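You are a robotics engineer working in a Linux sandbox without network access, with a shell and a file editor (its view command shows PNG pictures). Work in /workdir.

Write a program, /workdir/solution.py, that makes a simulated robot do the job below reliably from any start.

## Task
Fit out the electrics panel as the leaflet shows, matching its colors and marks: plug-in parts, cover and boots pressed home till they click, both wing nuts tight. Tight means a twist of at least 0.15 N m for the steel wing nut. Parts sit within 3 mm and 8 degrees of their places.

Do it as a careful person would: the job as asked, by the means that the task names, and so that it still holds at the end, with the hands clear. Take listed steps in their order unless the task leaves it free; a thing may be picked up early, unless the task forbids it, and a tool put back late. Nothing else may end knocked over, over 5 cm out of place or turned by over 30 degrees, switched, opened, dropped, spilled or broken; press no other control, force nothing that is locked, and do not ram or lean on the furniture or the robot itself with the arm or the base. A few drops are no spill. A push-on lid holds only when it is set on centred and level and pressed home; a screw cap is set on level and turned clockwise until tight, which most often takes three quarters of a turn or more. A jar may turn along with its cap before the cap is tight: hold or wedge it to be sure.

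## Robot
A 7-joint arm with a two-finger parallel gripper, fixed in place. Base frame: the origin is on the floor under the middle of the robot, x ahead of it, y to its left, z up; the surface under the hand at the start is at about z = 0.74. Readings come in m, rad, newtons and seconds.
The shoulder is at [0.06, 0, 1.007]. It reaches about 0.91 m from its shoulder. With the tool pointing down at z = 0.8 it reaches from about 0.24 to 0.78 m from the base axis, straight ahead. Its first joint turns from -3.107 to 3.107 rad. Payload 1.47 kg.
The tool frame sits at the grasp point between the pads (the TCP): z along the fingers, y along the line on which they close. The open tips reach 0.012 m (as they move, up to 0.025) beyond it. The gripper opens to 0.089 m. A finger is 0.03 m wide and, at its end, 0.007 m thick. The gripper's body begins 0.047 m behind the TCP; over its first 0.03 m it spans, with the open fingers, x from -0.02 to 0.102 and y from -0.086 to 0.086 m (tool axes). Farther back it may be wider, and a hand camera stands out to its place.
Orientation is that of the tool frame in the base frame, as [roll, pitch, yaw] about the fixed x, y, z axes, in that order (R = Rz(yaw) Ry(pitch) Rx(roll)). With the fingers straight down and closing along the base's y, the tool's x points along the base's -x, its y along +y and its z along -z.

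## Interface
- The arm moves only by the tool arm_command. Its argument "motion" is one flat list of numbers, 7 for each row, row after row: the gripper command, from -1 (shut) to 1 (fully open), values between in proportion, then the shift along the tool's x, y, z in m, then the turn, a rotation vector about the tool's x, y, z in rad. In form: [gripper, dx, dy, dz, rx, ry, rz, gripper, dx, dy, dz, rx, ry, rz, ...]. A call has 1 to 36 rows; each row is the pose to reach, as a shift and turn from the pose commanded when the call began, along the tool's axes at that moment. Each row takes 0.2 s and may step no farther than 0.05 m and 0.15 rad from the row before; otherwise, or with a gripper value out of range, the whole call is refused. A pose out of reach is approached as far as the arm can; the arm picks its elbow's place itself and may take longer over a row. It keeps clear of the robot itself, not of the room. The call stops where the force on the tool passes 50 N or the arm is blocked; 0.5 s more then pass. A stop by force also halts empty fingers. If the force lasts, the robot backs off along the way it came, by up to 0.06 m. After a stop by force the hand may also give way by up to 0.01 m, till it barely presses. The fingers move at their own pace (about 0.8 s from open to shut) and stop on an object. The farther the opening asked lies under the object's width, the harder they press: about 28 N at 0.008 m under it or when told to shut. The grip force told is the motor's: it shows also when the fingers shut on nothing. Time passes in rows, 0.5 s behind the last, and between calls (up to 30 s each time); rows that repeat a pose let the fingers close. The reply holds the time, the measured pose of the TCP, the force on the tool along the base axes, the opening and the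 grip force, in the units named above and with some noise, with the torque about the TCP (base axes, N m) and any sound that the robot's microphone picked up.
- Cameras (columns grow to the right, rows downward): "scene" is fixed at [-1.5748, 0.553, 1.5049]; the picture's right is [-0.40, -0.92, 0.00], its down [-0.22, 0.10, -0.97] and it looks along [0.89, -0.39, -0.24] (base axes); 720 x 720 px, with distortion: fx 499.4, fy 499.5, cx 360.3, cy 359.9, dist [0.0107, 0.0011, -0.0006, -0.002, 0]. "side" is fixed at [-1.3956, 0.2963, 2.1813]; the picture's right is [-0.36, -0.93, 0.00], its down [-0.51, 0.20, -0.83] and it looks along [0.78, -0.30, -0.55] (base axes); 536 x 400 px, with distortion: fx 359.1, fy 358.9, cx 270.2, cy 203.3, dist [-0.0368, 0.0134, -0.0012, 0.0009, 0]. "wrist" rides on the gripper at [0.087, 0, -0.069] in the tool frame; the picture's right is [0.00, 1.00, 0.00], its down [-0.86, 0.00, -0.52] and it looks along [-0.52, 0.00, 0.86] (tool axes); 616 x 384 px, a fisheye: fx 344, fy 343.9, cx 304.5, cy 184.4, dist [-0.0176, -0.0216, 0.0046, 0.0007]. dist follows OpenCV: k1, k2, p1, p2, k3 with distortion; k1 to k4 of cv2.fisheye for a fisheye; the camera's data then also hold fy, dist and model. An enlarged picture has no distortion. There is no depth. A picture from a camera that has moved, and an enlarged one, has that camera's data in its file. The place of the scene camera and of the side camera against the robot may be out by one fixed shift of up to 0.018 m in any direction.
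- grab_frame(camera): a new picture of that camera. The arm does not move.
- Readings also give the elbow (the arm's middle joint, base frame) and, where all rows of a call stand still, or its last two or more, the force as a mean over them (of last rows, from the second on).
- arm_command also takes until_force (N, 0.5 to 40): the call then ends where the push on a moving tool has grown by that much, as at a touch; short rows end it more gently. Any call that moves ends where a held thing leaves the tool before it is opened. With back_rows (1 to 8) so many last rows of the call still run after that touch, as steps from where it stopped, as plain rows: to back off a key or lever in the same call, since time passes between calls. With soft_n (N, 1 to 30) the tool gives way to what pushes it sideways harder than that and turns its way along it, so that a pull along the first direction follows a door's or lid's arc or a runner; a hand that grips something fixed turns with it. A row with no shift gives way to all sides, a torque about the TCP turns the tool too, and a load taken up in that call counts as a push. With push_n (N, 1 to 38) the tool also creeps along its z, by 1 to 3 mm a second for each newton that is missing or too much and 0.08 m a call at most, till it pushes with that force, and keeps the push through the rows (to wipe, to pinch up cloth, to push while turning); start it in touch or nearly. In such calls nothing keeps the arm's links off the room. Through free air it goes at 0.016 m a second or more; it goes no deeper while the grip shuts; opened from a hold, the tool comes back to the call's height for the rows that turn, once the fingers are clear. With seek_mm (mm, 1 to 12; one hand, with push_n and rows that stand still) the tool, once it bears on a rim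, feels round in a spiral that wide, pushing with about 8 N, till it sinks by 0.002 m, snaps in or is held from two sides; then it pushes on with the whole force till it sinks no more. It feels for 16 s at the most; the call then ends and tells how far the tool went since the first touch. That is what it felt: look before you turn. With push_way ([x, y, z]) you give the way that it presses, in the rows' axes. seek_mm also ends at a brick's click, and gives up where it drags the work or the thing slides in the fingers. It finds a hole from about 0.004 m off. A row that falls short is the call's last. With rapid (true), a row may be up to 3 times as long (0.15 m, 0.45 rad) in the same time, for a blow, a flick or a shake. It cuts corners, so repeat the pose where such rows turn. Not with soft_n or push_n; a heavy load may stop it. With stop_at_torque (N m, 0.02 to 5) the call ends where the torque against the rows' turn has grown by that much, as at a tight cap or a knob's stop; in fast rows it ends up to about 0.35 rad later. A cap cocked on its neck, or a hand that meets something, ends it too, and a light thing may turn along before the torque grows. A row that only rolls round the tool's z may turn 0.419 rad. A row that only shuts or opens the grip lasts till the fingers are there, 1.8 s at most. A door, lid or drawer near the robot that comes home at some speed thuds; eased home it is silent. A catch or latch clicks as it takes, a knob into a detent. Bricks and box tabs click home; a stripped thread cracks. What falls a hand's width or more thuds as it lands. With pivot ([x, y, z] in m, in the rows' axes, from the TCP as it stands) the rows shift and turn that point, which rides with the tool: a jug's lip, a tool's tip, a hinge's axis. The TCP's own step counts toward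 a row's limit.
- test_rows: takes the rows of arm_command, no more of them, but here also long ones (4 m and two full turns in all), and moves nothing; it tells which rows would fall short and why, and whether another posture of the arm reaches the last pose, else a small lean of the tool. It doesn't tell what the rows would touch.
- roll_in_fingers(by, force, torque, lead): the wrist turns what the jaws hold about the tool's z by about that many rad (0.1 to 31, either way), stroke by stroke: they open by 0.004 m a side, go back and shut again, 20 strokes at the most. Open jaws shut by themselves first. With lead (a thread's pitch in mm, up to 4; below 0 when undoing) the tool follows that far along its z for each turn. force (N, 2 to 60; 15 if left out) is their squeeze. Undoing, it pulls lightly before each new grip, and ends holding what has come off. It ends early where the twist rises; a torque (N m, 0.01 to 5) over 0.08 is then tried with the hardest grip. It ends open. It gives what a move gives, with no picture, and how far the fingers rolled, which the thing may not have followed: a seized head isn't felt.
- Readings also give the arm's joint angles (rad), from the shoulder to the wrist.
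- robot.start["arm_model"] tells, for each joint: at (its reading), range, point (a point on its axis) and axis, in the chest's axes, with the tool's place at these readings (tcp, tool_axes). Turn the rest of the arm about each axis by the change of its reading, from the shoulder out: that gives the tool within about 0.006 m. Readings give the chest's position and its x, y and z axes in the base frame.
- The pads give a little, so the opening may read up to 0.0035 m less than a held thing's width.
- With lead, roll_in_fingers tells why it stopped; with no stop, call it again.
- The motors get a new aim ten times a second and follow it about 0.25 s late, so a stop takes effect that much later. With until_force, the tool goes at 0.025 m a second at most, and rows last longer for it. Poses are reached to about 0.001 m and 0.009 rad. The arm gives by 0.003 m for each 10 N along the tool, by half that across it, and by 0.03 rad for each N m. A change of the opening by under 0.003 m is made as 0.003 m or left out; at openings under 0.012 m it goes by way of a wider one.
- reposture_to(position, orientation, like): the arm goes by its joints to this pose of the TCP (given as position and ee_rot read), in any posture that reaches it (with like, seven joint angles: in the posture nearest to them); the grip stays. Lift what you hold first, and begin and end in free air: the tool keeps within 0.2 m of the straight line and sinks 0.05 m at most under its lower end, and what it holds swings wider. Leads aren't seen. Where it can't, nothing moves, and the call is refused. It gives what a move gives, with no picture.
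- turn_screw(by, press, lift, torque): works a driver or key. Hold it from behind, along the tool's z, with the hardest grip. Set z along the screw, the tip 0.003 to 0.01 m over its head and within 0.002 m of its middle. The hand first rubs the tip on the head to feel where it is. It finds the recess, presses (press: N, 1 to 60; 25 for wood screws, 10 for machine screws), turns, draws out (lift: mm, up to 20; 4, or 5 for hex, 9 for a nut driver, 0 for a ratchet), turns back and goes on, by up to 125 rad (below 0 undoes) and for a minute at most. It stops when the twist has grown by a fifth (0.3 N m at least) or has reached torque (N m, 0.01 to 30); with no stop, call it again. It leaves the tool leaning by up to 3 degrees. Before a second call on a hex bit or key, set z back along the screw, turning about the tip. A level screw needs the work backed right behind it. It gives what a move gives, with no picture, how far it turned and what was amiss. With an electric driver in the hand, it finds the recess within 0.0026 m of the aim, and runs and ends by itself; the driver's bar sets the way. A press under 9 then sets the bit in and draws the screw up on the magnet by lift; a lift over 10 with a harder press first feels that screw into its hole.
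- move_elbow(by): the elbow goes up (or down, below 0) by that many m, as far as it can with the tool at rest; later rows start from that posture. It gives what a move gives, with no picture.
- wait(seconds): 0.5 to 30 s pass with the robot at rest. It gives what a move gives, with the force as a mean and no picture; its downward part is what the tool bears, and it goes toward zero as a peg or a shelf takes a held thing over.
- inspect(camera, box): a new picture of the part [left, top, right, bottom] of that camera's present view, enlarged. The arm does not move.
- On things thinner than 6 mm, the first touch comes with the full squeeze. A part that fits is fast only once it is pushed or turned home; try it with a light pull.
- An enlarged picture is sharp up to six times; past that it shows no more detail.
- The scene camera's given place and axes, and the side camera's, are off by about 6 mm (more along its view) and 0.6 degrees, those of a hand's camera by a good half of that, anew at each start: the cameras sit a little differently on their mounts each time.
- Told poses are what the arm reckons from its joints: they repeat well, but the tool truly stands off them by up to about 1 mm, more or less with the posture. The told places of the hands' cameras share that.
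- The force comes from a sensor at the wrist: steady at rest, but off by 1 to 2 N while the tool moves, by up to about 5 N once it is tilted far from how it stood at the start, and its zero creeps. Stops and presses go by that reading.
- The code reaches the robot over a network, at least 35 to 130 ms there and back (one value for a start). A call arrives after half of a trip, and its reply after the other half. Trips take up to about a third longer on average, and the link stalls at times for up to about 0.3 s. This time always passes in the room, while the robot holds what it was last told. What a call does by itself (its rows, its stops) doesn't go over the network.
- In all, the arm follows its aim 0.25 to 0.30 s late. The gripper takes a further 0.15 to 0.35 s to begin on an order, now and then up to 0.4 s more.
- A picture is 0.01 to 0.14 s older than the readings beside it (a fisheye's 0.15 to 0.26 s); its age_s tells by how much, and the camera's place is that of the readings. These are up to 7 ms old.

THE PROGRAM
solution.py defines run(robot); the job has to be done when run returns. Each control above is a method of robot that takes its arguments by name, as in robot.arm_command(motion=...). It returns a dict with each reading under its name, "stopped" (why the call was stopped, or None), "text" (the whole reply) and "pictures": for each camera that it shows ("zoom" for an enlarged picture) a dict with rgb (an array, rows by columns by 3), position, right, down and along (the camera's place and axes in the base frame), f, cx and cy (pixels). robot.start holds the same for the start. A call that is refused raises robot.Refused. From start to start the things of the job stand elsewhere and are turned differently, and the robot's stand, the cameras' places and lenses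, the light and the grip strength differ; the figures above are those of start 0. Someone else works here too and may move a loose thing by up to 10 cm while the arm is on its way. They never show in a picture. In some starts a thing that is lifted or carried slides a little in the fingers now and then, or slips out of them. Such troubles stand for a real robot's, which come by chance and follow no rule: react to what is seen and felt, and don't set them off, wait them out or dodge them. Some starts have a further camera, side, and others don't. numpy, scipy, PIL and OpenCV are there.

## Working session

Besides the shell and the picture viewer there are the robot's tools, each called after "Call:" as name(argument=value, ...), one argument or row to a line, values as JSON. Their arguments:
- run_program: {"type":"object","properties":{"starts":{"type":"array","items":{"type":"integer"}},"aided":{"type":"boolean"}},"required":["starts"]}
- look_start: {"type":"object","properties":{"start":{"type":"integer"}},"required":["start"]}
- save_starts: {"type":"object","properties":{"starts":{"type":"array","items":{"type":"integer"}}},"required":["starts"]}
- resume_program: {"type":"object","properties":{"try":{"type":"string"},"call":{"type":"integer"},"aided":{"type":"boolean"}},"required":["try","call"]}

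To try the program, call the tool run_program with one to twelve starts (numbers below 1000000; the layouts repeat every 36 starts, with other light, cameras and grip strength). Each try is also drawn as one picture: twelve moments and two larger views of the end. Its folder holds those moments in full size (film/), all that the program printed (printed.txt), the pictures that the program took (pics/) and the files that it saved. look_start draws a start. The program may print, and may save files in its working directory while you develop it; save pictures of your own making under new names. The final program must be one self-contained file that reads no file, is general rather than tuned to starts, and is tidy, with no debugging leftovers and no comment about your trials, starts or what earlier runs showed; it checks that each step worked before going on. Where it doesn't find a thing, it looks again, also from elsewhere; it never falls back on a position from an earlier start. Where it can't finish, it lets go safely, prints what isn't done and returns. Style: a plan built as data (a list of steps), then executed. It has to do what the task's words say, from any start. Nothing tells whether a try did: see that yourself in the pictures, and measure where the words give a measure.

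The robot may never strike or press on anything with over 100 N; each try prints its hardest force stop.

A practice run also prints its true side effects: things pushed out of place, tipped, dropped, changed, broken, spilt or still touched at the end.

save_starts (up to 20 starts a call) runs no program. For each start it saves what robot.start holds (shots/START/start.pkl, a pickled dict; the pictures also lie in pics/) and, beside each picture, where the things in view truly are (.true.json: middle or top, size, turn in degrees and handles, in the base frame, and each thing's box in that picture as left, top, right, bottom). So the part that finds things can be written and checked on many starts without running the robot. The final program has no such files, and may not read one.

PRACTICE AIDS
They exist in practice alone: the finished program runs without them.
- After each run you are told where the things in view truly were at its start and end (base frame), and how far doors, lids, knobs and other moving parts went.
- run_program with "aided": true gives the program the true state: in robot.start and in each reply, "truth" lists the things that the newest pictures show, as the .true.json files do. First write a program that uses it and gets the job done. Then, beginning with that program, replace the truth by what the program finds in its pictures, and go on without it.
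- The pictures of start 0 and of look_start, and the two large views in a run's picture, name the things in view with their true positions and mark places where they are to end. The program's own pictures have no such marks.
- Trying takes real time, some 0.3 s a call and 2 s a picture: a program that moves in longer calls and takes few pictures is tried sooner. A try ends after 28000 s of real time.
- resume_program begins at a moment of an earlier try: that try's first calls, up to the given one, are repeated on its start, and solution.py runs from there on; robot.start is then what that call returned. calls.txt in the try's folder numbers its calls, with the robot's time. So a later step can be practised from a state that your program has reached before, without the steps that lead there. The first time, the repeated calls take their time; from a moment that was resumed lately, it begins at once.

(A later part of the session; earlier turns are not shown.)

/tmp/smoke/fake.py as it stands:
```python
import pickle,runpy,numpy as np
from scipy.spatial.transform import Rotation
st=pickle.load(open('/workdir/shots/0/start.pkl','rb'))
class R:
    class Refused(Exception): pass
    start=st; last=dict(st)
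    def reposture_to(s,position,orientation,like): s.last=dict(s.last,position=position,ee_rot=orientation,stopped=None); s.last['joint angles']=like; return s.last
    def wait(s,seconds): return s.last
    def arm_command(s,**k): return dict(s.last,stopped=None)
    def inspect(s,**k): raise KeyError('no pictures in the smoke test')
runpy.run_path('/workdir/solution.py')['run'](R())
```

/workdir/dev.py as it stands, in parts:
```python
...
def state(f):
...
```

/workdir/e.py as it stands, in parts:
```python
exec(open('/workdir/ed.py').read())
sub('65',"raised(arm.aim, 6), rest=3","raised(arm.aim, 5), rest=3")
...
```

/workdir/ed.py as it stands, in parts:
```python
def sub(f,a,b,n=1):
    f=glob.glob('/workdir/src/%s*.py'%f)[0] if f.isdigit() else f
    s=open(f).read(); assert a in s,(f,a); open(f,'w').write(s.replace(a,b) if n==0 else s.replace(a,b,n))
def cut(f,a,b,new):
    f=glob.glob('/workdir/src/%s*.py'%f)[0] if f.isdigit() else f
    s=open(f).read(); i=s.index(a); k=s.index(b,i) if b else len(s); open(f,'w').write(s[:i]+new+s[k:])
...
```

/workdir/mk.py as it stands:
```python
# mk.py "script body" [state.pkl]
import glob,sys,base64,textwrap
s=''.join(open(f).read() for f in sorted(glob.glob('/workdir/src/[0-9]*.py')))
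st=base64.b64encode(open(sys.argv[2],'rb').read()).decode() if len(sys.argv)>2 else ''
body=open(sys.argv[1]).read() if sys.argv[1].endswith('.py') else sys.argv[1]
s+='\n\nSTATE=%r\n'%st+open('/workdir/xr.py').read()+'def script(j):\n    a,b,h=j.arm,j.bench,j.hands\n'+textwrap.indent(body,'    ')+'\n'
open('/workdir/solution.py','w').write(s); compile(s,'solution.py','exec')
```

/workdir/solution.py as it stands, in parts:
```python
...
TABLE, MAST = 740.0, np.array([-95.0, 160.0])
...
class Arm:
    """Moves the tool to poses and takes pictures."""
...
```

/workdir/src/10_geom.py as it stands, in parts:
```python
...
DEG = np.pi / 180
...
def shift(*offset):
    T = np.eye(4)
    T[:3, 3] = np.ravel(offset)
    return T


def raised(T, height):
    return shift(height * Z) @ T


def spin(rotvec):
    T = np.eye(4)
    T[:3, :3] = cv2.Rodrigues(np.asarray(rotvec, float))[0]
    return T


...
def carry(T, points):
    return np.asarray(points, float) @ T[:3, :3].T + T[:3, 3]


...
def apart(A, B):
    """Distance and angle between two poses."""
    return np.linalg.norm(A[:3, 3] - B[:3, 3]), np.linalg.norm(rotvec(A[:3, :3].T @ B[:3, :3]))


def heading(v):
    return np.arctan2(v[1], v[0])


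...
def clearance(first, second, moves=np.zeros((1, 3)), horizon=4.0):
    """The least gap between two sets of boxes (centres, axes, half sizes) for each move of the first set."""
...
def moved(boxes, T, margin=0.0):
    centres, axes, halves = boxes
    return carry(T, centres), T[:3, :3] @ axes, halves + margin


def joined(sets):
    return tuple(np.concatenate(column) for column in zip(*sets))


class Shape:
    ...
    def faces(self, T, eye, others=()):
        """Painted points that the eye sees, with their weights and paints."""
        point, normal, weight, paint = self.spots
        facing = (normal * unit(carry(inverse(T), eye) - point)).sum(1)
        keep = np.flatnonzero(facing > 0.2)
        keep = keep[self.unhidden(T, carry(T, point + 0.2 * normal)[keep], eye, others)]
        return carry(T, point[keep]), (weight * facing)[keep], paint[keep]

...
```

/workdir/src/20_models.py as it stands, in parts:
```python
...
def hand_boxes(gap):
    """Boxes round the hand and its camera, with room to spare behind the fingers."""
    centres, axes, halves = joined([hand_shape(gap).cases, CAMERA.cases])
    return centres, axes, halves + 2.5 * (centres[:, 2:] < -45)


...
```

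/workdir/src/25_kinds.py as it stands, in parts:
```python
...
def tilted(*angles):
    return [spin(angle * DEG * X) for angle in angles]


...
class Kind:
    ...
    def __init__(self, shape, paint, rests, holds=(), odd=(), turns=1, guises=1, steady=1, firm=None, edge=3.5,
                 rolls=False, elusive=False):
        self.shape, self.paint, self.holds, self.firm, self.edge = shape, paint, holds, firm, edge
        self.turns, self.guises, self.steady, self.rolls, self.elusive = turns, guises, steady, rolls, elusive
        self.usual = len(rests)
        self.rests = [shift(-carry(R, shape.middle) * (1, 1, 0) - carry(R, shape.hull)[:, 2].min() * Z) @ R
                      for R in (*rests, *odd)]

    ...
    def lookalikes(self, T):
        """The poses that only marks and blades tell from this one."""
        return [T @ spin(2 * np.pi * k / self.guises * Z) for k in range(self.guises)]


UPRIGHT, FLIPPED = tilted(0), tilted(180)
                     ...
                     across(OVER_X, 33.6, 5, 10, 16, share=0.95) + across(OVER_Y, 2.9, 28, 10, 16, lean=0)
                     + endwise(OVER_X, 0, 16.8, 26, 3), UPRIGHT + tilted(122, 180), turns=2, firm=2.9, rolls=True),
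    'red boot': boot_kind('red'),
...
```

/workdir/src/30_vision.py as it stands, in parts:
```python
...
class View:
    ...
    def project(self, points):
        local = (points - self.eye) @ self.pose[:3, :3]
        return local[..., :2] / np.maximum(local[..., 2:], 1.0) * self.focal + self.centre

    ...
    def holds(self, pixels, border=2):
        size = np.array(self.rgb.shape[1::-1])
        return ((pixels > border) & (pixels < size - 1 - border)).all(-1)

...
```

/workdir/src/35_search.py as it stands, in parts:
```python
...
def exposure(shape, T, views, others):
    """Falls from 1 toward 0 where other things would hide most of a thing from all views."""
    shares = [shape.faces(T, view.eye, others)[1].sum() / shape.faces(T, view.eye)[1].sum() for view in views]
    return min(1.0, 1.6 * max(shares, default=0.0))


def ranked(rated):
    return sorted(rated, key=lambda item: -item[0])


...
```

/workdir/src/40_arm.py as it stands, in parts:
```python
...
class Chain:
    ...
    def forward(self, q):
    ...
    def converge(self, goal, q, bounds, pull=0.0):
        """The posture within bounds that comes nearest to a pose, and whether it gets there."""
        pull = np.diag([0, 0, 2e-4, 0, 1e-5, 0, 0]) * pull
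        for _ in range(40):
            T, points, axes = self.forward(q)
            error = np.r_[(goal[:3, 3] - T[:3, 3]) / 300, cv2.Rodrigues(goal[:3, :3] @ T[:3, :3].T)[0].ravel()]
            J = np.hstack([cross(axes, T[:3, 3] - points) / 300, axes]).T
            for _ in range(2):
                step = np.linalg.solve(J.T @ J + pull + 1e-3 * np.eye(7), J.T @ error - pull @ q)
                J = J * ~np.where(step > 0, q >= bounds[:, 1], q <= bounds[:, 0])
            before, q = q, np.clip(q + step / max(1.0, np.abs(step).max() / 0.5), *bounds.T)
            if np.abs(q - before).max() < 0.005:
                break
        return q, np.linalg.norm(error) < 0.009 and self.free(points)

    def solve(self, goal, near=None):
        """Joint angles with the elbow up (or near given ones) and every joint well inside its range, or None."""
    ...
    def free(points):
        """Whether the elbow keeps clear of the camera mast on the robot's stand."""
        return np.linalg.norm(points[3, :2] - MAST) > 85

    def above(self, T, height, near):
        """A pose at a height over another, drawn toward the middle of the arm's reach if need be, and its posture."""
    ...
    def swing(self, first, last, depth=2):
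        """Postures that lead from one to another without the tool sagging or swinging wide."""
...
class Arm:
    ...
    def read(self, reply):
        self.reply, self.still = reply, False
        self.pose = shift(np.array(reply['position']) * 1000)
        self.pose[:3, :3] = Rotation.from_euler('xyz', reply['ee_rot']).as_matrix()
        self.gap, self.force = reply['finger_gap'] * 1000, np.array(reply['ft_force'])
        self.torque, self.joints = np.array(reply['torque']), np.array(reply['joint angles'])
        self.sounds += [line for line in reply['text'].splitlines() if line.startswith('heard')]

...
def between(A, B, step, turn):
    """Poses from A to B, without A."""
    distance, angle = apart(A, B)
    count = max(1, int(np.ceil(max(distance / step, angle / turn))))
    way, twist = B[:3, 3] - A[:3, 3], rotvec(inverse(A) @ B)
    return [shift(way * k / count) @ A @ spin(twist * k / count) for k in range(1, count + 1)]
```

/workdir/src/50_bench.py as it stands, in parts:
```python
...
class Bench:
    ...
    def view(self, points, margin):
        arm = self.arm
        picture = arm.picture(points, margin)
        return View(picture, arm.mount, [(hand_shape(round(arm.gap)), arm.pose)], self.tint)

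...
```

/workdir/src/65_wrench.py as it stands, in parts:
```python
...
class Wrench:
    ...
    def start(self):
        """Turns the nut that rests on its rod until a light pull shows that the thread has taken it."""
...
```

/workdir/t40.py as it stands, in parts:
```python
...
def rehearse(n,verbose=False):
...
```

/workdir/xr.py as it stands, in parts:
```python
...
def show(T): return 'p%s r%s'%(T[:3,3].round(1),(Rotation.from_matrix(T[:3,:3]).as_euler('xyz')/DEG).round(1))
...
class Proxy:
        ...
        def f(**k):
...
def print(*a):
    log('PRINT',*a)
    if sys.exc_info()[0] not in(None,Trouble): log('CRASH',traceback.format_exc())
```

```bash
cd /workdir; cat ed.py; python3 - <<'E'
exec(open('/workdir/ed.py').read())
sub('30','''    """Falls from 1 toward 0 where other things would hide most of a thing from all views."""
    shares = [shape.faces(T, view.eye, others)[1].sum() / shape.faces(T, view.eye)[1].sum() for view in views]
    return min(1.0, 1.6 * max(shares, default=0.0))
''','''XX''') if 0 else None
E
grep -n "def exposure" -A5 src/*.py; cat t53.py t50.py | head -60; cat dev.py | head -80
```

```text
def sub(f,a,b,n=1):
    f=glob.glob('/workdir/src/%s*.py'%f)[0] if f.isdigit() else f
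    s=open(f).read(); assert a in s,(f,a); open(f,'w').write(s.replace(a,b) if n==0 else s.replace(a,b,n))
def cut(f,a,b,new):
    f=glob.glob('/workdir/src/%s*.py'%f)[0] if f.isdigit() else f
    s=open(f).read(); i=s.index(a); k=s.index(b,i) if b else len(s); open(f,'w').write(s[:i]+new+s[k:])
import glob
src/35_search.py:31:def exposure(shape, T, views, others):
src/35_search.py-32-    """Falls from 1 toward 0 where other things would hide most of a thing from all views."""
src/35_search.py-33-    shares = [shape.faces(T, view.eye, others)[1].sum() / shape.faces(T, view.eye)[1].sum() for view in views]
src/35_search.py-34-    return min(1.0, 1.6 * max(shares, default=0.0))
src/35_search.py-35-
src/35_search.py-36-
# replay whole examine (refine + guess) on nut cases
exec(open('t50.py').read().split("if __name__=='__main__':\n    E=")[0])
E=[c for c in exams(sys.argv[1]) if c['tilt'] is not None and sys.argv[2] in c['name']]
for c in E:
    j,t,V=exsetup(c); b=j.bench; true=t.middle()+c['err']; t.handled=True; middle=t.middle()
    m,t.pose=b.refine(t,t.pose,V)
    if m<0.6:
        o=b.refine(t,b.guess(t,V[0],V,middle,0.7*t.shape.radius)[1],V)
        if o[0]>m+0.06: m,t.pose=o
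    t.pose=b.grounded(t); tilt=np.arccos(np.clip(t.pose[2,2],-1,1))/DEG; e=true-t.middle()
    print(c['dir'][-3:],c['views'][0],'%.2f>%.2f'%(c['merit'],m),'tilt %.0f true %d'%(tilt,c['tilt']),e.round(1) if np.linalg.norm(e)<20 else 'MIRAGE',flush=True)
# examine cases
exec(open('t47.py').read().split("if __name__")[0])
def exams(pattern):
    out=[]
    for d in sorted(glob.glob('/workdir/runs/'+pattern)):
        L=open(d+'/log.txt').read().split('\n'); last=0
        S=sorted(int(re.findall(r'state(\d+)',f)[0]) for f in glob.glob(d+'/state*.pkl')); V=sorted(int(f[-8:-4]) for f in glob.glob(d+'/v*.pkl'))
        prev=''
        for l in L:
            m=re.match(r'   #(\d+) ',l)
            if m: last=int(m.group(1)); continue
            m=re.match(r'examine\((.*?)\) -> (\S+) p\[(.*?)\] r\[(.*?)\](?: TRUE\[(.*?)\] tilt(\d+))?',l)
            if m and S and last>S[0]:
                b=min(v for v in V if v>last); a=max(v for v in V if v<b)
                f=lambda s:np.array(s.split(),float)
                out.append(dict(dir=d,name=m.group(1),merit=float(m.group(2)),p=f(m.group(3)),r=f(m.group(4)),err=f(m.group(5)) if m.group(5) else None,tilt=m.group(6) and int(m.group(6)),views=(a,b),state=max(s for s in S if s<=last),prev=prev))
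            if l and l[0]!=' ': prev=l.split('(')[0]
    return out
def exsetup(c):
    j=state(c['dir']+'/state%d.pkl'%c['state']); b=j.bench; T=shift(c['p']); T[:3,:3]=Rotation.from_euler('xyz',c['r']*DEG).as_matrix(); T=b.panel.pose@T
    ts=[t for t in b.things if t.name==c['name'] and (not t.fixed or c['name'] in('pad','bar','battery'))] or [t for t in b.things if t.name==c['name']]
    t=j.hands.load if j.hands.load in ts else min(ts,key=lambda t:0 if t.pose is None else apart(t.pose,T)[0]); t.pose=T
    V=[loadview(c['dir']+'/v%04d.pkl'%n,j) for n in c['views']]
    for v in V: v.discount(PANEL,b.panel.pose)
    return j,t,V
if __name__=='__main__':
    E=exams('049_*'); bad=[]
    for c in E:
        if c['tilt'] is None: continue
        R=Rotation.from_euler('xyz',c['r']*DEG).as_matrix(); tilt=np.arccos(R[2,2])/DEG
        if c['merit']>0.3 and (abs(tilt-c['tilt'])>5 or np.linalg.norm(c['err'][:2])>2.2 or abs(c['err'][2])>3):
            bad.append(c); print(len(bad)-1,c['dir'][-3:],c['views'],c['name'],c['merit'],c['p'],'tilt %.0f true %d'%(tilt,c['tilt']),c['err'])
    print(len(E))
import glob,pickle,sys,time
for _f in sorted(glob.glob('/workdir/src/[0-9]*.py')): exec(compile(open(_f).read(),_f,'exec'))
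np.set_printoptions(precision=2,suppress=True,linewidth=160)
def load(f): return pickle.load(open(f,'rb'))
def overlay(v,items,others=(),gain=1):
    im=np.ascontiguousarray((255*(v.rgb/255)**(1/gain)).astype(np.uint8)[:,:,::-1])
    for shape,T in items:
        p,px,n,o=v.edges(shape,T,others)
        for q,k in zip(px,o): cv2.circle(im,tuple(np.round(q*8).astype(int)),9,(255,0,255) if k else (0,255,0),-1,cv2.LINE_AA,3)
    return im
def sheet(ims,cols,out='/workdir/m.png',sc=1,rot=False):
    ims=[cv2.resize(i[::-1,::-1] if rot else i,None,fx=sc,fy=sc,interpolation=cv2.INTER_AREA) for i in ims]
    H=max(i.shape[0] for i in ims); W=max(i.shape[1] for i in ims)
    M=np.zeros((-(-len(ims)//cols)*H,cols*W,3),np.uint8)
    for k,i in enumerate(ims): M[k//cols*H:k//cols*H+i.shape[0],k%cols*W:k%cols*W+i.shape[1]]=i
    cv2.imwrite(out,M)
def show(T): return 'p=%s r=%s'%(T[:3,3].round(2),(Rotation.from_matrix(T[:3,:3]).as_euler('xyz')/DEG).round(2))
def refine_dims(build,D,free,groups,reaches=(3,2,1,0.6,0.4,0.3,0.3),slack=(1,1,1,.5,.5,.5),others=()):
    """groups: list of [views,T]; returns dims"""
    D=dict(D); nd=len(free); ng=len(groups)
    drift=np.zeros(nd+6*ng)
    prior=np.diag(np.r_[[1/2.**2]*nd,np.tile(1/(np.array(slack)*[1,1,1,DEG,DEG,DEG])**2,ng)])
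    for reach in reaches:
        S=build(**D); Sp=[build(**{**D,k:D[k]+1e-4}) for k in free]; B=[]
        for g,(views,T) in enumerate(groups):
            mid=carry(T,S.middle)
            for v in views:
                p,r,o,w=match_edges(v,S,T,reach,others)
                if not len(p): continue
                J=np.zeros((len(p),nd+6*ng))
                for k,s in enumerate(Sp):
                    q=v.edges(s,T,others)[0]
                    if len(q)==len(p): J[:,k]=((q-p)*r).sum(1)/1e-4
                J[:,nd+6*g:nd+6*g+6]=np.hstack([r,np.cross(p-mid,r)]); B.append((J,o,w))
        J,o,w=joined(B); st=robust_step(J,o,w,reach,prior,drift); drift+=st
        for k,n in enumerate(free): D[n]+=st[k]
        for g in range(ng):
            s=st[nd+6*g:nd+6*g+6]; T=groups[g][1]; mid=carry(T,S.middle); groups[g][1]=shift(mid+s[:3])@spin(s[3:])@shift(-mid)@T
    print({k:round(float(D[k]),2) for k in free},'rms %.3f'%np.sqrt(np.average(np.minimum((o-J@st)**2,.09),weights=w)))
    return D
NAMES={'battery pad':'pad','small battery':'battery','hold-down bar':'bar','steel wing nut':'wing nut','red terminal boot':'red boot','black terminal boot':'black boot','fuse cover':'cover','pad rest':'rest','unit rest':'cradle','fuse strip':'rack'}
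ALL=['pad','rack','battery','bar','ignition unit','rest','cover','flasher','cradle']+['relay']*3+['red boot','black boot']+[c+' fuse' for c in('green','red','yellow','beige','blue','white')]+['wing nut']*2
def survey(run):
    D=load(run+'/survey.pkl'); st=int(run.split('start')[1])%36
    a=Arm(type('R',(),dict(start=load(f'/workdir/shots/{st}/start.pkl')))); b=Bench(a); b.panel.pose=D['panel']; a.mount=D['mount']
    V=[View(P,D['mount'],[(hand_shape(round(P['gap'])),P['tool'])]) for P in D['log']]
    b.tint=np.median([v.tint for v in V[7:17]],0); b.tints=[v.tint for v in V]
    for v in V: v.tint=b.tint
    from tr import truth
    tr={}
    for t in D['truth']+truth(st): tr[(NAMES.get(t['name'],t['name']),tuple(t['centre']))]=t
    return D,b,V,tr
def state(f):
    S=load(f); S['start']['pictures']['wrist']['rgb']=np.zeros((384,616,3),np.uint8)
    j=Job(type('R',(),dict(start=S['start'],Refused=KeyError))); a,b=j.arm,j.bench; a.mount,a.opening,b.tint=S['mount'],S['opening'],S['tint']
    b.things=[]
    for n,T,fx in S['things']:
        t=Thing(n,T); t.fixed=fx; b.things.append(t)
    for t,f in zip(b.things,S.get('handled',())): t.handled=f
    b.panel=b.things[0]; k,j.hands.seating,j.hands.width=S['hands']; j.hands.load=None if k is None else b.things[k]
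    return j
def loadview(f,j):
    P=load(f); v=View(P,j.arm.mount,[(hand_shape(round(P['gap'])),P['tool'])],j.bench.tint); v.fits=P['fits']; v.tool=P['tool']; return v
```

```bash
cd /workdir; python3 - <<'E'
exec(open('/workdir/ed.py').read())
cut('35','def exposure','def ranked','''def exposure(shape, T, views, others):
    """Falls from 1 toward 0 where most of a thing would be hidden, or outside the picture, in all views."""
    shares = [0.0]
    for view in views:
        points, weights, _ = shape.faces(T, view.eye, others)
        shares.append(weights @ view.holds(view.project(points)) / shape.faces(T, view.eye)[1].sum())
    return min(1.0, 1.6 * max(shares))


''')
sub('25','''                 rolls=False, elusive=False):
        self.shape, self.paint, self.holds, self.firm, self.edge = shape, paint, holds, firm, edge
''','''                 rolls=False, elusive=False, aliases=()):
        self.shape, self.paint, self.holds, self.firm, self.edge = shape, paint, holds, firm, edge
        self.aliases = aliases
''')
sub('25','''        """The poses that only marks and blades tell from this one."""
        return [T @ spin(2 * np.pi * k / self.guises * Z) for k in range(self.guises)]
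''','''        """The poses that only marks, blades or wings tell from this one."""
        return [T @ spin(2 * np.pi * k / self.guises * Z) for k in range(self.guises)] + [T @ A for A in self.aliases]
''')
sub('25',"UPRIGHT + tilted(122, 180), turns=2, firm=2.9, rolls=True),","UPRIGHT + tilted(122, 180), turns=2, firm=2.9, rolls=True,\n                     aliases=[shift(9 * Z) @ FLIPPED[0]]),")
E
(time python3 t53.py '049_*' nut) 2>&1 | tail -60 &
python3 t40.py 6v 7v 2>&1 | tail -60; wait
```

```text
lay 6 cpu13 
   0 clear  r0  
   1 ignition unit [ -17 -346    8] r546 0.1 w50 L0>L0 
   2 relay [158 -98  14] r583 0.8 w28 L10d>L10d | 2.6 w28 L70u>L20d 
   3 relay [ 170 -163   14] r612 2.7 w28 L20d>L70u 
   4 relay [  97 -267   14] r589 2.4 w28 L20d>L70u | 0.1 w28 L0>L0 
   5 flasher [  34 -186   15] r495 3.4 w30 L23dR-12>L70u | 0.1 w30 L0>L0 
   6 green fuse [-158 -136    2] r303 1.1 w19 L0>L0 | 2.5 w19 L20d>L70u | 0.1 w5 L0>L0 
   7 red fuse [-133    6    3] r278 1.1 w19 L0>L0 | 2.5 w19 L20d>L70u | 0.2 w5 L0>L0 
   8 yellow fuse [ -69 -507    2] r638 1.1 w19 L0>L0 | 2.5 w19 L20d>L70u | 0.2 w5 L0>L0 
   9 beige fuse [-105 -296    2] r448 1.1 w19 L0>L0 | 2.5 w19 L20d>L70u | 0.2 w5 L0>L0 
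   10 blue fuse [ -73 -226    2] r425 1.1 w19 L0>L0 | 2.5 w19 L20d>L70u | 0.2 w5 L0>L0 
   11 white fuse [-151  -98    2] r290 1.1 w19 L0>L0 | 2.5 w19 L20d>L70u | 0.2 w5 L0>L0 
   12 cover [ 163 -360   -1] r694 0.3 w34 L0>L0 
   13 pad [ 82 406  16] r617  FAIL there is no free way
   14 battery [100 250   0] r554 0.2 w58 L0>L0 
   15 bar [112 347  15] r609 0.5 w18 L0>L0 
   16 wing nut [-114  277    7] r384 2.5 w34 L20d>L70u | 0.4 w3 L0>L0 | J7 -2.5 
   17 wing nut [-180  238    7] r308 2.5 w34 L20d>L70u | 0.4 w3 L0>L0 | J7 -2.4 
   18 wing nut  r0  
   19 wing nut  r0  
   20 wing nut  r0  
   21 wing nut  r0  
   22 red boot [-53 230   0] r407 0.2 w16 L0>L0 
   23 black boot [-176  447    1] r476 0.2 w16 L0>L0 
lay 7 cpu14 
   0 clear  r0  
   1 ignition unit [-134 -117    9] r359 1.5 w78 L16d>L30d 
   2 relay [-123 -465   13] r577 2.8 w28 L60u>L30d 
   3 relay [ 157 -194   13] r659 2.7 w28 L20d>L70u 
   4 relay [ 121 -116   14] r607 2.9 w28 L20d>L70u | 0.1 w28 L0>L0 
   5 flasher [  85 -362   14] r663 1.9 w30 L20d>L70u 
   6 green fuse [  30 -162    2] r528 8.5 w19 L40u>L40u FAIL there is no free way
   7 red fuse [-192  -89    2] r295 1.1 w19 L0>L0 | 2.5 w19 L20d>L70u | 0.2 w5 L0>L0 
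   8 yellow fuse [-151   48    3] r330 1.1 w19 L0>L0 | 2.5 w19 L20d>L70u | 0.2 w5 L0>L0 
   9 beige fuse [  18 -353    2] r602 5.3 w19 L70u>L20d | 0.2 w5 L0>L0 
   10 blue fuse [ -86 -268    2] r468 1.1 w19 L0>L0 | 2.5 w19 L20d>L70u | 0.2 w5 L0>L0 
   11 white fuse [ 128 -288    2] r665 1.1 w19 L0>L0 | 2.5 w19 L20d>L70u | 0.2 w5 L0>L0 
   12 cover [ 179 -387   -1] r756 2.0 w34 L40u>L40u 
   13 pad [ 66 414  16] r687 0.7 w57 L10d>L10d 
   14 battery [ 35 220   1] r560 0.5 w58 L20d>L20d 
   15 bar [ 94 354  16] r676 0.5 w18 L0>L0 
   16 wing nut [-113  253    7] r448 2.6 w34 L20d>L70u | 0.4 w3 L0>L0 | J7 -2.4 
   17 wing nut [-161  460    8] r565 2.4 w34 L20d>L70u | 0.4 w3 L0>L0 | J7 -2.4 
   18 wing nut  r0  
   19 wing nut  r0  
   20 wing nut  r0  
   21 wing nut  r0  
   22 red boot [-125  375    1] r520 0.2 w16 L0>L0 
   23 black boot [-98 203   0] r433 0.2 w16 L0>L0 
t72 1345 0.21>0.26 tilt 90 true 0 [-0.  -5.8  2.7]
t72 1351 0.06>0.11 tilt 90 true 90 MIRAGE
t72 1357 0.32>0.58 tilt 0 true 0 [ 0.3 -0.1  0.8]
t72 1393 0.29>0.55 tilt 0 true 0 [0.2 0.1 0.8]
t72 1399 0.04>0.18 tilt 90 true 0 MIRAGE
t72 1417 0.09>0.22 tilt 180 true 180 MIRAGE
t72 1429 0.19>0.23 tilt 90 true 180 MIRAGE
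t72 1435 0.23>0.28 tilt 90 true 180 MIRAGE
t72 1441 0.09>0.26 tilt 180 true 180 [-7.3 -6.1  0.7]
t72 1453 0.27>0.47 tilt 180 true 180 [ 0.6 -0.2  0.8]
t72 1459 0.06>0.10 tilt 90 true 90 MIRAGE
t72 1465 0.28>0.31 tilt 90 true 180 MIRAGE
t72 1501 0.05>0.19 tilt 90 true 180 MIRAGE
t72 1507 0.10>0.15 tilt 90 true 180 MIRAGE
t72 1513 0.14>0.16 tilt 90 true 180 MIRAGE
t72 1527 0.20>0.25 tilt 90 true 180 MIRAGE
t72 1539 0.25>0.51 tilt 180 true 180 [ 0.6 -0.2  0.8]
t72 1545 0.26>0.30 tilt 90 true 180 MIRAGE
t72 1551 0.13>0.33 tilt 90 true 180 MIRAGE
t72 1587 0.09>0.14 tilt 90 true 180 MIRAGE
t72 1593 0.10>0.15 tilt 90 true 180 MIRAGE
t72 1599 0.21>0.25 tilt 90 true 180 MIRAGE
t72 1606 0.31>0.26 tilt 90 true 180 MIRAGE
t72 1612 0.24>0.30 tilt 90 true 180 MIRAGE
t83 112 0.59>0.63 tilt 90 true 90 [-1.  -0.4 -1.4]
t83 130 0.60>0.64 tilt 90 true 90 [-0.1 -0.5 -1.4]
t83 145 0.66>0.74 tilt 90 true 90 [ 0.1 -0.3 -1.5]
t84 84 0.60>0.65 tilt 90 true 90 [-0.5  1.2 -0.6]
t84 99 0.63>0.68 tilt 90 true 90 [-0.5  0.7 -0.6]
t84 1442 0.58>0.67 tilt 90 true 90 [-0.   0.3 -0.6]
t84 1469 0.47>0.57 tilt 0 true 0 [0.4 1.  0.3]
t84 1514 0.38>0.41 tilt 0 true 0 [-0.7  0.9  0.5]
t84 1590 0.64>0.71 tilt 90 true 90 [-0.1  0.7 -0.6]
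t84 1615 0.70>0.76 tilt 90 true 90 [-0.5  0.4 -0.8]
t84 1641 0.27>0.50 tilt 0 true 0 [0.1 0.5 0.1]
t84 1653 0.26>0.49 tilt 0 true 0 [0.1 0.5 0.1]
t84 1690 0.17>0.21 tilt 90 true 0 MIRAGE
t84 1696 0.16>0.23 tilt 90 true 0 MIRAGE
t93 1548 0.58>0.65 tilt 90 true 90 [-0.4  0.9 -0.9]
t93 1574 0.28>0.54 tilt 0 true 0 [-0.4  0.3  0.1]
t93 1586 0.19>0.20 tilt 90 true 0 MIRAGE
t93 1592 0.18>0.24 tilt 90 true 0 MIRAGE
t93 1598 0.06>0.10 tilt 90 true 0 MIRAGE
t93 1635 0.11>0.15 tilt 90 true 0 MIRAGE
t93 1641 0.13>0.17 tilt 90 true 0 MIRAGE
t93 1647 0.20>0.24 tilt 90 true 0 MIRAGE
t93 1721 0.50>0.58 tilt 90 true 90 [-0.7  0.5 -0.9]
t93 1747 0.27>0.53 tilt 0 true 0 [0.3 0.2 0.1]
t93 1759 0.12>0.18 tilt 90 true 0 MIRAGE
t93 1765 0.09>0.16 tilt 90 true 0 MIRAGE
t93 1773 0.08>0.13 tilt 90 true 0 MIRAGE
t93 1809 0.05>0.14 tilt 90 true 0 MIRAGE
t93 1815 0.12>0.15 tilt 90 true 0 MIRAGE
t93 1821 0.24>0.27 tilt 90 true 0 MIRAGE
t95 123 0.50>0.55 tilt 90 true 90 [ 0.7  1.  -1.4]
t95 150 0.59>0.63 tilt 90 true 90 [ 0.2  0.3 -1.4]

real	1m9.047s
user	1m14.279s
sys	0m0.965s
```

```bash
cd /workdir; cat > t54.py <<'E'
exec(open('t40.py').read().split("if __name__")[0])
_route=Arm.route
def route(self,goal,obstacles,load):
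    try: return _route(self,goal,obstacles,load)
    except Trouble:
        import inspect
        fr=[f.function for f in inspect.stack()[1:5]]
        if 'face' in fr: raise
        chain=self.chain; hand=joined([hand_boxes(round(self.gap)), *load]); posture=chain.solve(goal)
        print('ROUTE FAIL',fr,'aim',show(self.aim),'goal',show(goal),'q',self.joints,posture,'load',len(load))
        if posture is not None:
          for height in TABLE+np.array([0, 60, 90, 130, 180, 240, 320, 400]):
            (start, first), (end, last) = chain.above(self.aim, height, self.joints), chain.above(goal, height, posture)
            stops = chain.swing(first, last)
            way=[chain.forward(q) for a, b in zip([first] + stops, stops) for q in np.linspace(a, b, 2 + int(abs(b - a).max() / 0.07))]
            slants = [T for A, B in ((self.aim, start), (goal, end)) if np.linalg.norm((A - B)[:2, 3]) > 1 for T in between(A, B, 12, 1)]
            print(height-TABLE,start[:3,3]-self.aim[:3,3],end[:3,3]-goal[:3,3],all(chain.free(p) for _,p,_ in way),np.array([clearance(moved(hand, T), obstacles, horizon=13)[0] for T,_,_ in way]).round(),np.array([clearance(moved(hand, T), obstacles)[0] for T in slants]).round())
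        raise
Arm.route=route
for n in sys.argv[1:]: rehearse(int(n))
E
python3 t54.py 6 7
```

```text
ROUTE FAIL ['travel', 'take', 'fetch', 'insert'] aim p=[516.56 409.57 949.55] r=[180.    12.   134.05] goal p=[545.24 369.66 809.92] r=[ 180.     10.   -153.53] q [ 0.78  0.51  0.04  1.41 -0.24  1.24 -1.45] None load 0
lay 6 cpu13 
   13 pad [ 82 406  16] r617  FAIL there is no free way
ROUTE FAIL ['travel', 'carry_to', 'lay', 'relocate'] aim p=[534.42 244.13 802.79] r=[180.   -40.   162.91] goal p=[429.72 215.95 808.08] r=[-179.87  -39.91 -179.97] q [ 0.27  0.9   0.06  1.23  0.33  1.61 -2.62] None load 1
lay 7 cpu14 
   6 green fuse [  30 -162    2] r528 8.5 w19 L40u>L40u FAIL there is no free way
```

```bash
cd /workdir; cat > t55.py <<'E'
exec(open('dev.py').read())
for n,p,r in ((6,[545.24,369.66,809.92],[180,10,-153.53]),(7,[429.72,215.95,808.08],[-179.87,-39.91,-179.97])):
    j=state('lay/%02d.pkl'%n); c=j.arm.chain
    T=shift(p); T[:3,:3]=Rotation.from_euler('xyz',np.array(r)*DEG).as_matrix()
    for dz in range(-40,41,10):
        G=raised(T,dz); wrist=carry(G,(0,0,-250))-c.points[0]
        near=np.array([heading(wrist), 0.2, 0, 1.4, 0, 1.2, 0]); near=c.converge(G,near,np.vstack([c.bounds[:6],(-9,9)]),1.0)[0]; n0=near.copy(); near[6]=(near[6]+np.pi)%(2*np.pi)-np.pi
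        q,ok=c.converge(G,np.clip(near,*c.bounds.T),c.bounds); F=c.forward(q)
        print(dz,n0,q,ok,np.round(apart(F[0],G),3),c.free(F[1]))
print(c.bounds)
E
python3 t55.py
```

```text
-40 [ 0.59  0.63  0.07  1.82 -0.15  0.53 -2.84] [ 0.52  0.63  0.15  1.82 -0.23  0.54 -2.78] True [0. 0.] True
-30 [ 0.59  0.61  0.07  1.82 -0.14  0.55 -2.84] [ 0.51  0.61  0.16  1.82 -0.23  0.56 -2.78] True [0. 0.] True
-20 [ 0.59  0.59  0.07  1.82 -0.13  0.57 -2.85] [ 0.5   0.59  0.17  1.82 -0.23  0.58 -2.78] True [0.01 0.  ] True
-10 [ 0.59  0.57  0.07  1.82 -0.13  0.59 -2.85] [ 0.49  0.58  0.18  1.81 -0.23  0.6  -2.78] True [0.01 0.  ] True
0 [ 0.6   0.55  0.06  1.81 -0.12  0.61 -2.86] [ 0.48  0.56  0.2   1.81 -0.23  0.62 -2.78] False [0.01 0.  ] True
10 [ 0.6   0.53  0.06  1.81 -0.11  0.63 -2.87] [ 0.47  0.54  0.21  1.81 -0.24  0.64 -2.78] True [0. 0.] True
20 [ 0.6   0.51  0.06  1.81 -0.1   0.65 -2.87] [ 0.45  0.53  0.23  1.8  -0.24  0.67 -2.78] True [0. 0.] True
30 [ 0.61  0.5   0.06  1.8  -0.1   0.68 -2.88] [ 0.44  0.51  0.25  1.8  -0.24  0.69 -2.78] True [0. 0.] True
40 [ 0.61  0.48  0.06  1.79 -0.09  0.7  -2.88] [ 0.43  0.5   0.26  1.79 -0.24  0.71 -2.78] True [0. 0.] True
-40 [ 0.35  0.67  0.06  1.73  0.22  1.4  -2.85] [ 0.21  0.68  0.22  1.74  0.13  1.38 -2.78] True [0. 0.] True
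-30 [ 0.34  0.65  0.06  1.73  0.22  1.42 -2.85] [ 0.21  0.66  0.22  1.74  0.14  1.4  -2.78] True [0. 0.] True
-20 [ 0.35  0.63  0.05  1.73  0.22  1.44 -2.85] [ 0.22  0.64  0.21  1.74  0.14  1.42 -2.78] True [0. 0.] True
-10 [ 0.35  0.61  0.05  1.73  0.22  1.46 -2.84] [ 0.22  0.62  0.21  1.73  0.15  1.44 -2.78] True [0. 0.] True
0 [ 0.35  0.59  0.05  1.73  0.22  1.48 -2.84] [ 0.22  0.6   0.2   1.73  0.16  1.46 -2.78] False [0.01 0.  ] True
10 [ 0.35  0.58  0.05  1.72  0.22  1.5  -2.83] [ 0.23  0.58  0.19  1.73  0.16  1.49 -2.78] True [0.01 0.  ] True
20 [ 0.35  0.56  0.05  1.72  0.22  1.52 -2.83] [ 0.24  0.57  0.18  1.72  0.17  1.51 -2.78] True [0.01 0.  ] True
30 [ 0.35  0.54  0.05  1.71  0.22  1.54 -2.83] [ 0.24  0.55  0.18  1.72  0.17  1.53 -2.78] True [0. 0.] True
40 [ 0.35  0.53  0.05  1.71  0.22  1.56 -2.82] [ 0.25  0.53  0.17  1.71  0.18  1.55 -2.78] True [0. 0.] True
[[-2.93  2.93]
 [-1.9   1.94]
 [-2.93  2.93]
 [ 0.62  3.04]
 [-2.93  2.93]
 [-1.54  2.99]
 [-2.78  2.78]]
```

```bash
cd /workdir; python3 - <<'E'
exec(open('/workdir/ed.py').read())
sub('40','''        pull = np.diag([0, 0, 2e-4, 0, 1e-5, 0, 0]) * pull
''','''        pull, settled = np.diag([0, 0, 2e-4, 0, 1e-5, 0, 0]) * pull, False
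''')
sub('40','''.ravel()]
            J = np.hstack(''','''.ravel()]
            if settled:
                break
            J = np.hstack(''')
sub('40','''            if np.abs(q - before).max() < 0.005:
                break
        return q, np.linalg.norm(error) < 0.009 and self.free(points)''','''            settled = np.abs(q - before).max() < 0.005
        return q, np.linalg.norm(error) < 0.004 and self.free(points)''')
E
(python3 t54.py $(seq 0 17) > a1.txt 2>&1 &) ; python3 t54.py $(seq 18 35) > a2.txt 2>&1; sleep 20; cat a1.txt a2.txt | cut -c1-260
```

```text
Still running in the background as job /tmp/bash_jobs.1000/64068f9a2b40 (pid 466).
```

```bash
cd /workdir; ls /tmp/bash_jobs.1000/64068f9a2b40; ps aux | grep t54 | head; cat a1.txt a2.txt | cut -c1-260
```

```text
pid
rc
stderr
stdout
waiter
agent     1686  0.0  0.0   4320  2644 ?        S    09:52   0:00 grep t54
lay 0 cpu22 
lay 1 cpu16 
lay 2 cpu17 
lay 3 cpu15 
lay 4 cpu21 
lay 5 cpu29 
   0 clear  r0 NUDGE red fuse[  56. -161.   10.] L0 g0 [ -6. -22.] | 1.1 w19 L0>L0 
   4 relay [101 -75  14] r651 0.7 w28 L10d>L10d | 2.4 w28 L20d>L70u | 0.1 w28 L0>L0 
lay 6 cpu14 
lay 7 cpu19 
lay 8 cpu19 
lay 9 cpu14 
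lay 10 cpu22 
lay 11 cpu43 
   0 clear  r0 NUDGE blue fuse[ 21. -38.   9.] L0 g42 [  0. -98.] | 1.1 w19 L0>L0 | NUDGE wing nut[-114.  101.    7.] L0 g88 [-16.  16.] | 0.1 w34 L0>L0 
   12 cover [ 172 -130   -1] r782 NUDGE cover[ 172. -130.   11.] L35u g0 [-46.  26.] | 1.4 w34 L20u>L20u 
lay 12 cpu34 
lay 13 cpu34 
   0 clear  r0 NUDGE beige fuse[  39. -118.    9.] L0 g62 [23.  0.] | 4.2 w19 L0>L0 
lay 14 cpu35 
lay 15 cpu38 
   0 clear  r0 NUDGE red fuse[25. -6.  9.] L0 g62 [-0. 38.] | 2.5 w19 L0>L0 
lay 16 cpu20 
lay 17 cpu26 
   12 cover [ 177 -321    0] r769 NUDGE cover[ 177. -321.   12.] L20u g88 [-20.  12.] | 1.3 w34 L30u>L30u 
lay 18 cpu20 
lay 19 cpu19 
lay 20 cpu17 
lay 21 cpu34 
   0 clear  r0 0.1 w16 L0>L0 | NUDGE green fuse[-34. -94.   9.] L0 g42 [  0. -53.] | 1.1 w19 L0>L0 | 5.0 w19 L0>L0 | 5.2 w19 L0>L0 
lay 22 cpu23 
   0 clear  r0 0.0 w16 L0>L0 | NUDGE beige fuse[35. -1.  9.] L20u g62 [20. 11.] | 1.0 w19 L0>L0 
lay 23 cpu32 
   0 clear  r0 NUDGE red fuse[104. -46.   7.] L20u g62 [ 11. -20.] | 3.3 w19 L0>L0 | 4.4 w17 L9u>L10u 
lay 24 cpu59 
   0 clear  r0 3.3 w19 L0>L0 | NUDGE blue fuse[-33.   4.   9.] L20u g62 [-25.  43.] | 1.1 w19 L0>L0 
   3 relay [ 214 -230   14] r760 NUDGE relay[ 207. -229.   14.] L50u g0 [-16. -16.] | 0.6 w28 L10u>L10u | 2.6 w28 L70u>L20d 
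lay 25 cpu23 
   0 clear  r0 NUDGE red fuse[ 15. -62.  15.] L0 g42 [ 0. 98.] | 1.0 w19 L0>L0 
lay 26 cpu65 
   0 clear  r0 NUDGE wing nut[ -89. -105.   14.] L20u g42 [ -6. -22.] | 0.2 w34 L0>L0 
   7 red fuse [ -33 -104    9] r531 NUDGE red fuse[ -32. -102.    9.] L0 g42 [ -0. -73.] | 1.2 w19 L0>L0 | 2.5 w19 L20d>L70u | 0.2 w5 L0>L0 
lay 27 cpu40 
   0 clear  r0 2.9 w19 L0>L0 | NUDGE white fuse[-103. -138.    7.] L20u g0 [-27. -27.] 
lay 28 cpu43 
   0 clear  r0 NUDGE beige fuse[-40.  49.   9.] L50u g88 [-16. -16.] | 2.8 w19 L0>L0 | 4.3 w17 L12d>L10d 
   12 cover [  36 -412    0] r754 NUDGE cover[  36. -412.   11.] L20u g62 [-23.   0.] | 0.9 w34 L20u>L20u 
lay 29 cpu23 
   0 clear  r0 0.0 w16 L0>L0 | 7.0 w19 L6u>L20d | NUDGE wing nut[-69. 170.   8.] L0 g62 [-33.  19.] 
lay 30 cpu71 
   0 clear  r0 NUDGE red fuse[25. -3.  9.] L0 g62 [-0. 53.] | 3.2 w19 L0>L0 | 3.0 w19 L0>L0 
   6 green fuse [-116 -109    2] r413 NUDGE green fuse[-114. -112.    2.] L20u g42 [-16.  16.] | 1.2 w19 L0>L0 | 2.7 w19 L30d>L60u | 0.1 w5 L0>L0 
lay 31 cpu32 
   0 clear  r0 NUDGE green fuse[ -64. -135.    9.] L20u g0 [-22.  -6.] | 1.2 w19 L0>L0 | 3.2 w19 L0>L0 
lay 32 cpu16 
lay 33 cpu16 
lay 34 cpu18 
lay 35 cpu12 
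```

```bash
cd /workdir; for d in runs/049_*; do echo $d $(grep '=== snapshot' $d/log.txt | tail -1); done; free -m; df -h /workdir | tail -1; du -sh runs; python3 mk.py "whole(j)"; cd /tmp/smoke; rm -f log.txt; timeout 300 python3 fake.py; grep Error log.txt | sort | uniq -c
```

```text
runs/049_start101 === snapshot 1879 end t 2635 real 2622 cpu 180 MB 379
runs/049_start102 === snapshot 744 end t 1068 real 1182 cpu 145 MB 362
runs/049_start72 === snapshot 1626 end t 2307 real 2226 cpu 237 MB 339
runs/049_start77 === snapshot 973 end t 1292 real 1317 cpu 104 MB 365
runs/049_start83 === snapshot 1460 end t 2158 real 2101 cpu 224 MB 347
runs/049_start84 === snapshot 1958 end t 2757 real 2799 cpu 217 MB 336
runs/049_start93 === snapshot 2069 end t 2859 real 2943 cpu 224 MB 486
runs/049_start95 === snapshot 205 end t 340 real 468 cpu 90 MB 361
runs/049_start97 === snapshot 1229 end t 1660 real 1613 cpu 137 MB 325
               total        used        free      shared  buff/cache   available
Mem:            3984         290        3748          13         140        3694
Swap:              0           0           0
/dev/vda        252G  9.8G   72G  12% /
8.2G	runs
      4     def inspect(s,**k): raise KeyError('no pictures in the smoke test')
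      4 KeyError: 'no pictures in the smoke test'
```

```bash
cd /workdir; for d in runs/049_*; do echo $d $(stat -c '%y' $d/v0*.jpg | sort | head -1 | cut -c12-19) $(stat -c '%y' $d/log.txt | cut -c12-19) $(ls $d | head -3); done; ls -la runs/049_start101 | head -20; tail -3 runs/049_start101/calls.txt | cut -c1-300
```

```text
runs/049_start101 04:55:48 05:39:21 calls.txt film film.png
runs/049_start102 04:55:37 05:15:07 calls.txt film film.png
runs/049_start72 04:55:56 05:32:50 calls.txt film film.png
runs/049_start77 04:55:35 05:17:22 calls.txt film film.png
runs/049_start83 04:55:37 05:30:26 calls.txt film film.png
runs/049_start84 04:55:37 05:42:04 calls.txt film film.png
runs/049_start93 04:55:56 05:44:46 calls.txt film film.png
runs/049_start95 04:55:55 05:03:32 calls.txt film film.png
runs/049_start97 04:56:08 05:22:51 calls.txt film film.png
total 376084
drwxr-xr-x   4 agent agent   24576 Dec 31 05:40 .
drwxr-xr-x 116 agent agent    4096 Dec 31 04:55 ..
-rw-r--r--   1 agent agent   43785 Jan  1  1970 calls.txt
drwxr-xr-x   2 agent agent    4096 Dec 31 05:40 film
-rw-r--r--   1 agent agent 1141928 Jan  1  1970 film.png
-rw-r--r--   1 agent agent  139715 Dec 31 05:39 log.txt
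drwxr-xr-x   2 agent agent   20480 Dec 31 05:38 pics
-rw-r--r--   1 agent agent       0 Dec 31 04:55 printed.txt
-rw-r--r--   1 agent agent  115801 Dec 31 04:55 solution.py
-rw-r--r--   1 agent agent   20142 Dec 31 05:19 state1016.pkl
-rw-r--r--   1 agent agent   20347 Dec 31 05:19 state1023.pkl
-rw-r--r--   1 agent agent   20552 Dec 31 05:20 state1076.pkl
-rw-r--r--   1 agent agent   20757 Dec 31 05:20 state1082.pkl
-rw-r--r--   1 agent agent   20962 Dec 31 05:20 state1099.pkl
-rw-r--r--   1 agent agent   21167 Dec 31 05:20 state1106.pkl
-rw-r--r--   1 agent agent   21372 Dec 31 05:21 state1159.pkl
-rw-r--r--   1 agent agent   21372 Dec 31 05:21 state1165.pkl
-rw-r--r--   1 agent agent   21372 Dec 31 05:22 state1182.pkl
-rw-r--r--   1 agent agent   21372 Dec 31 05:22 state1189.pkl
1877 2632.7 s arm_command
1878 2633.7 s arm_command
1879 2634.9 s arm_command
```

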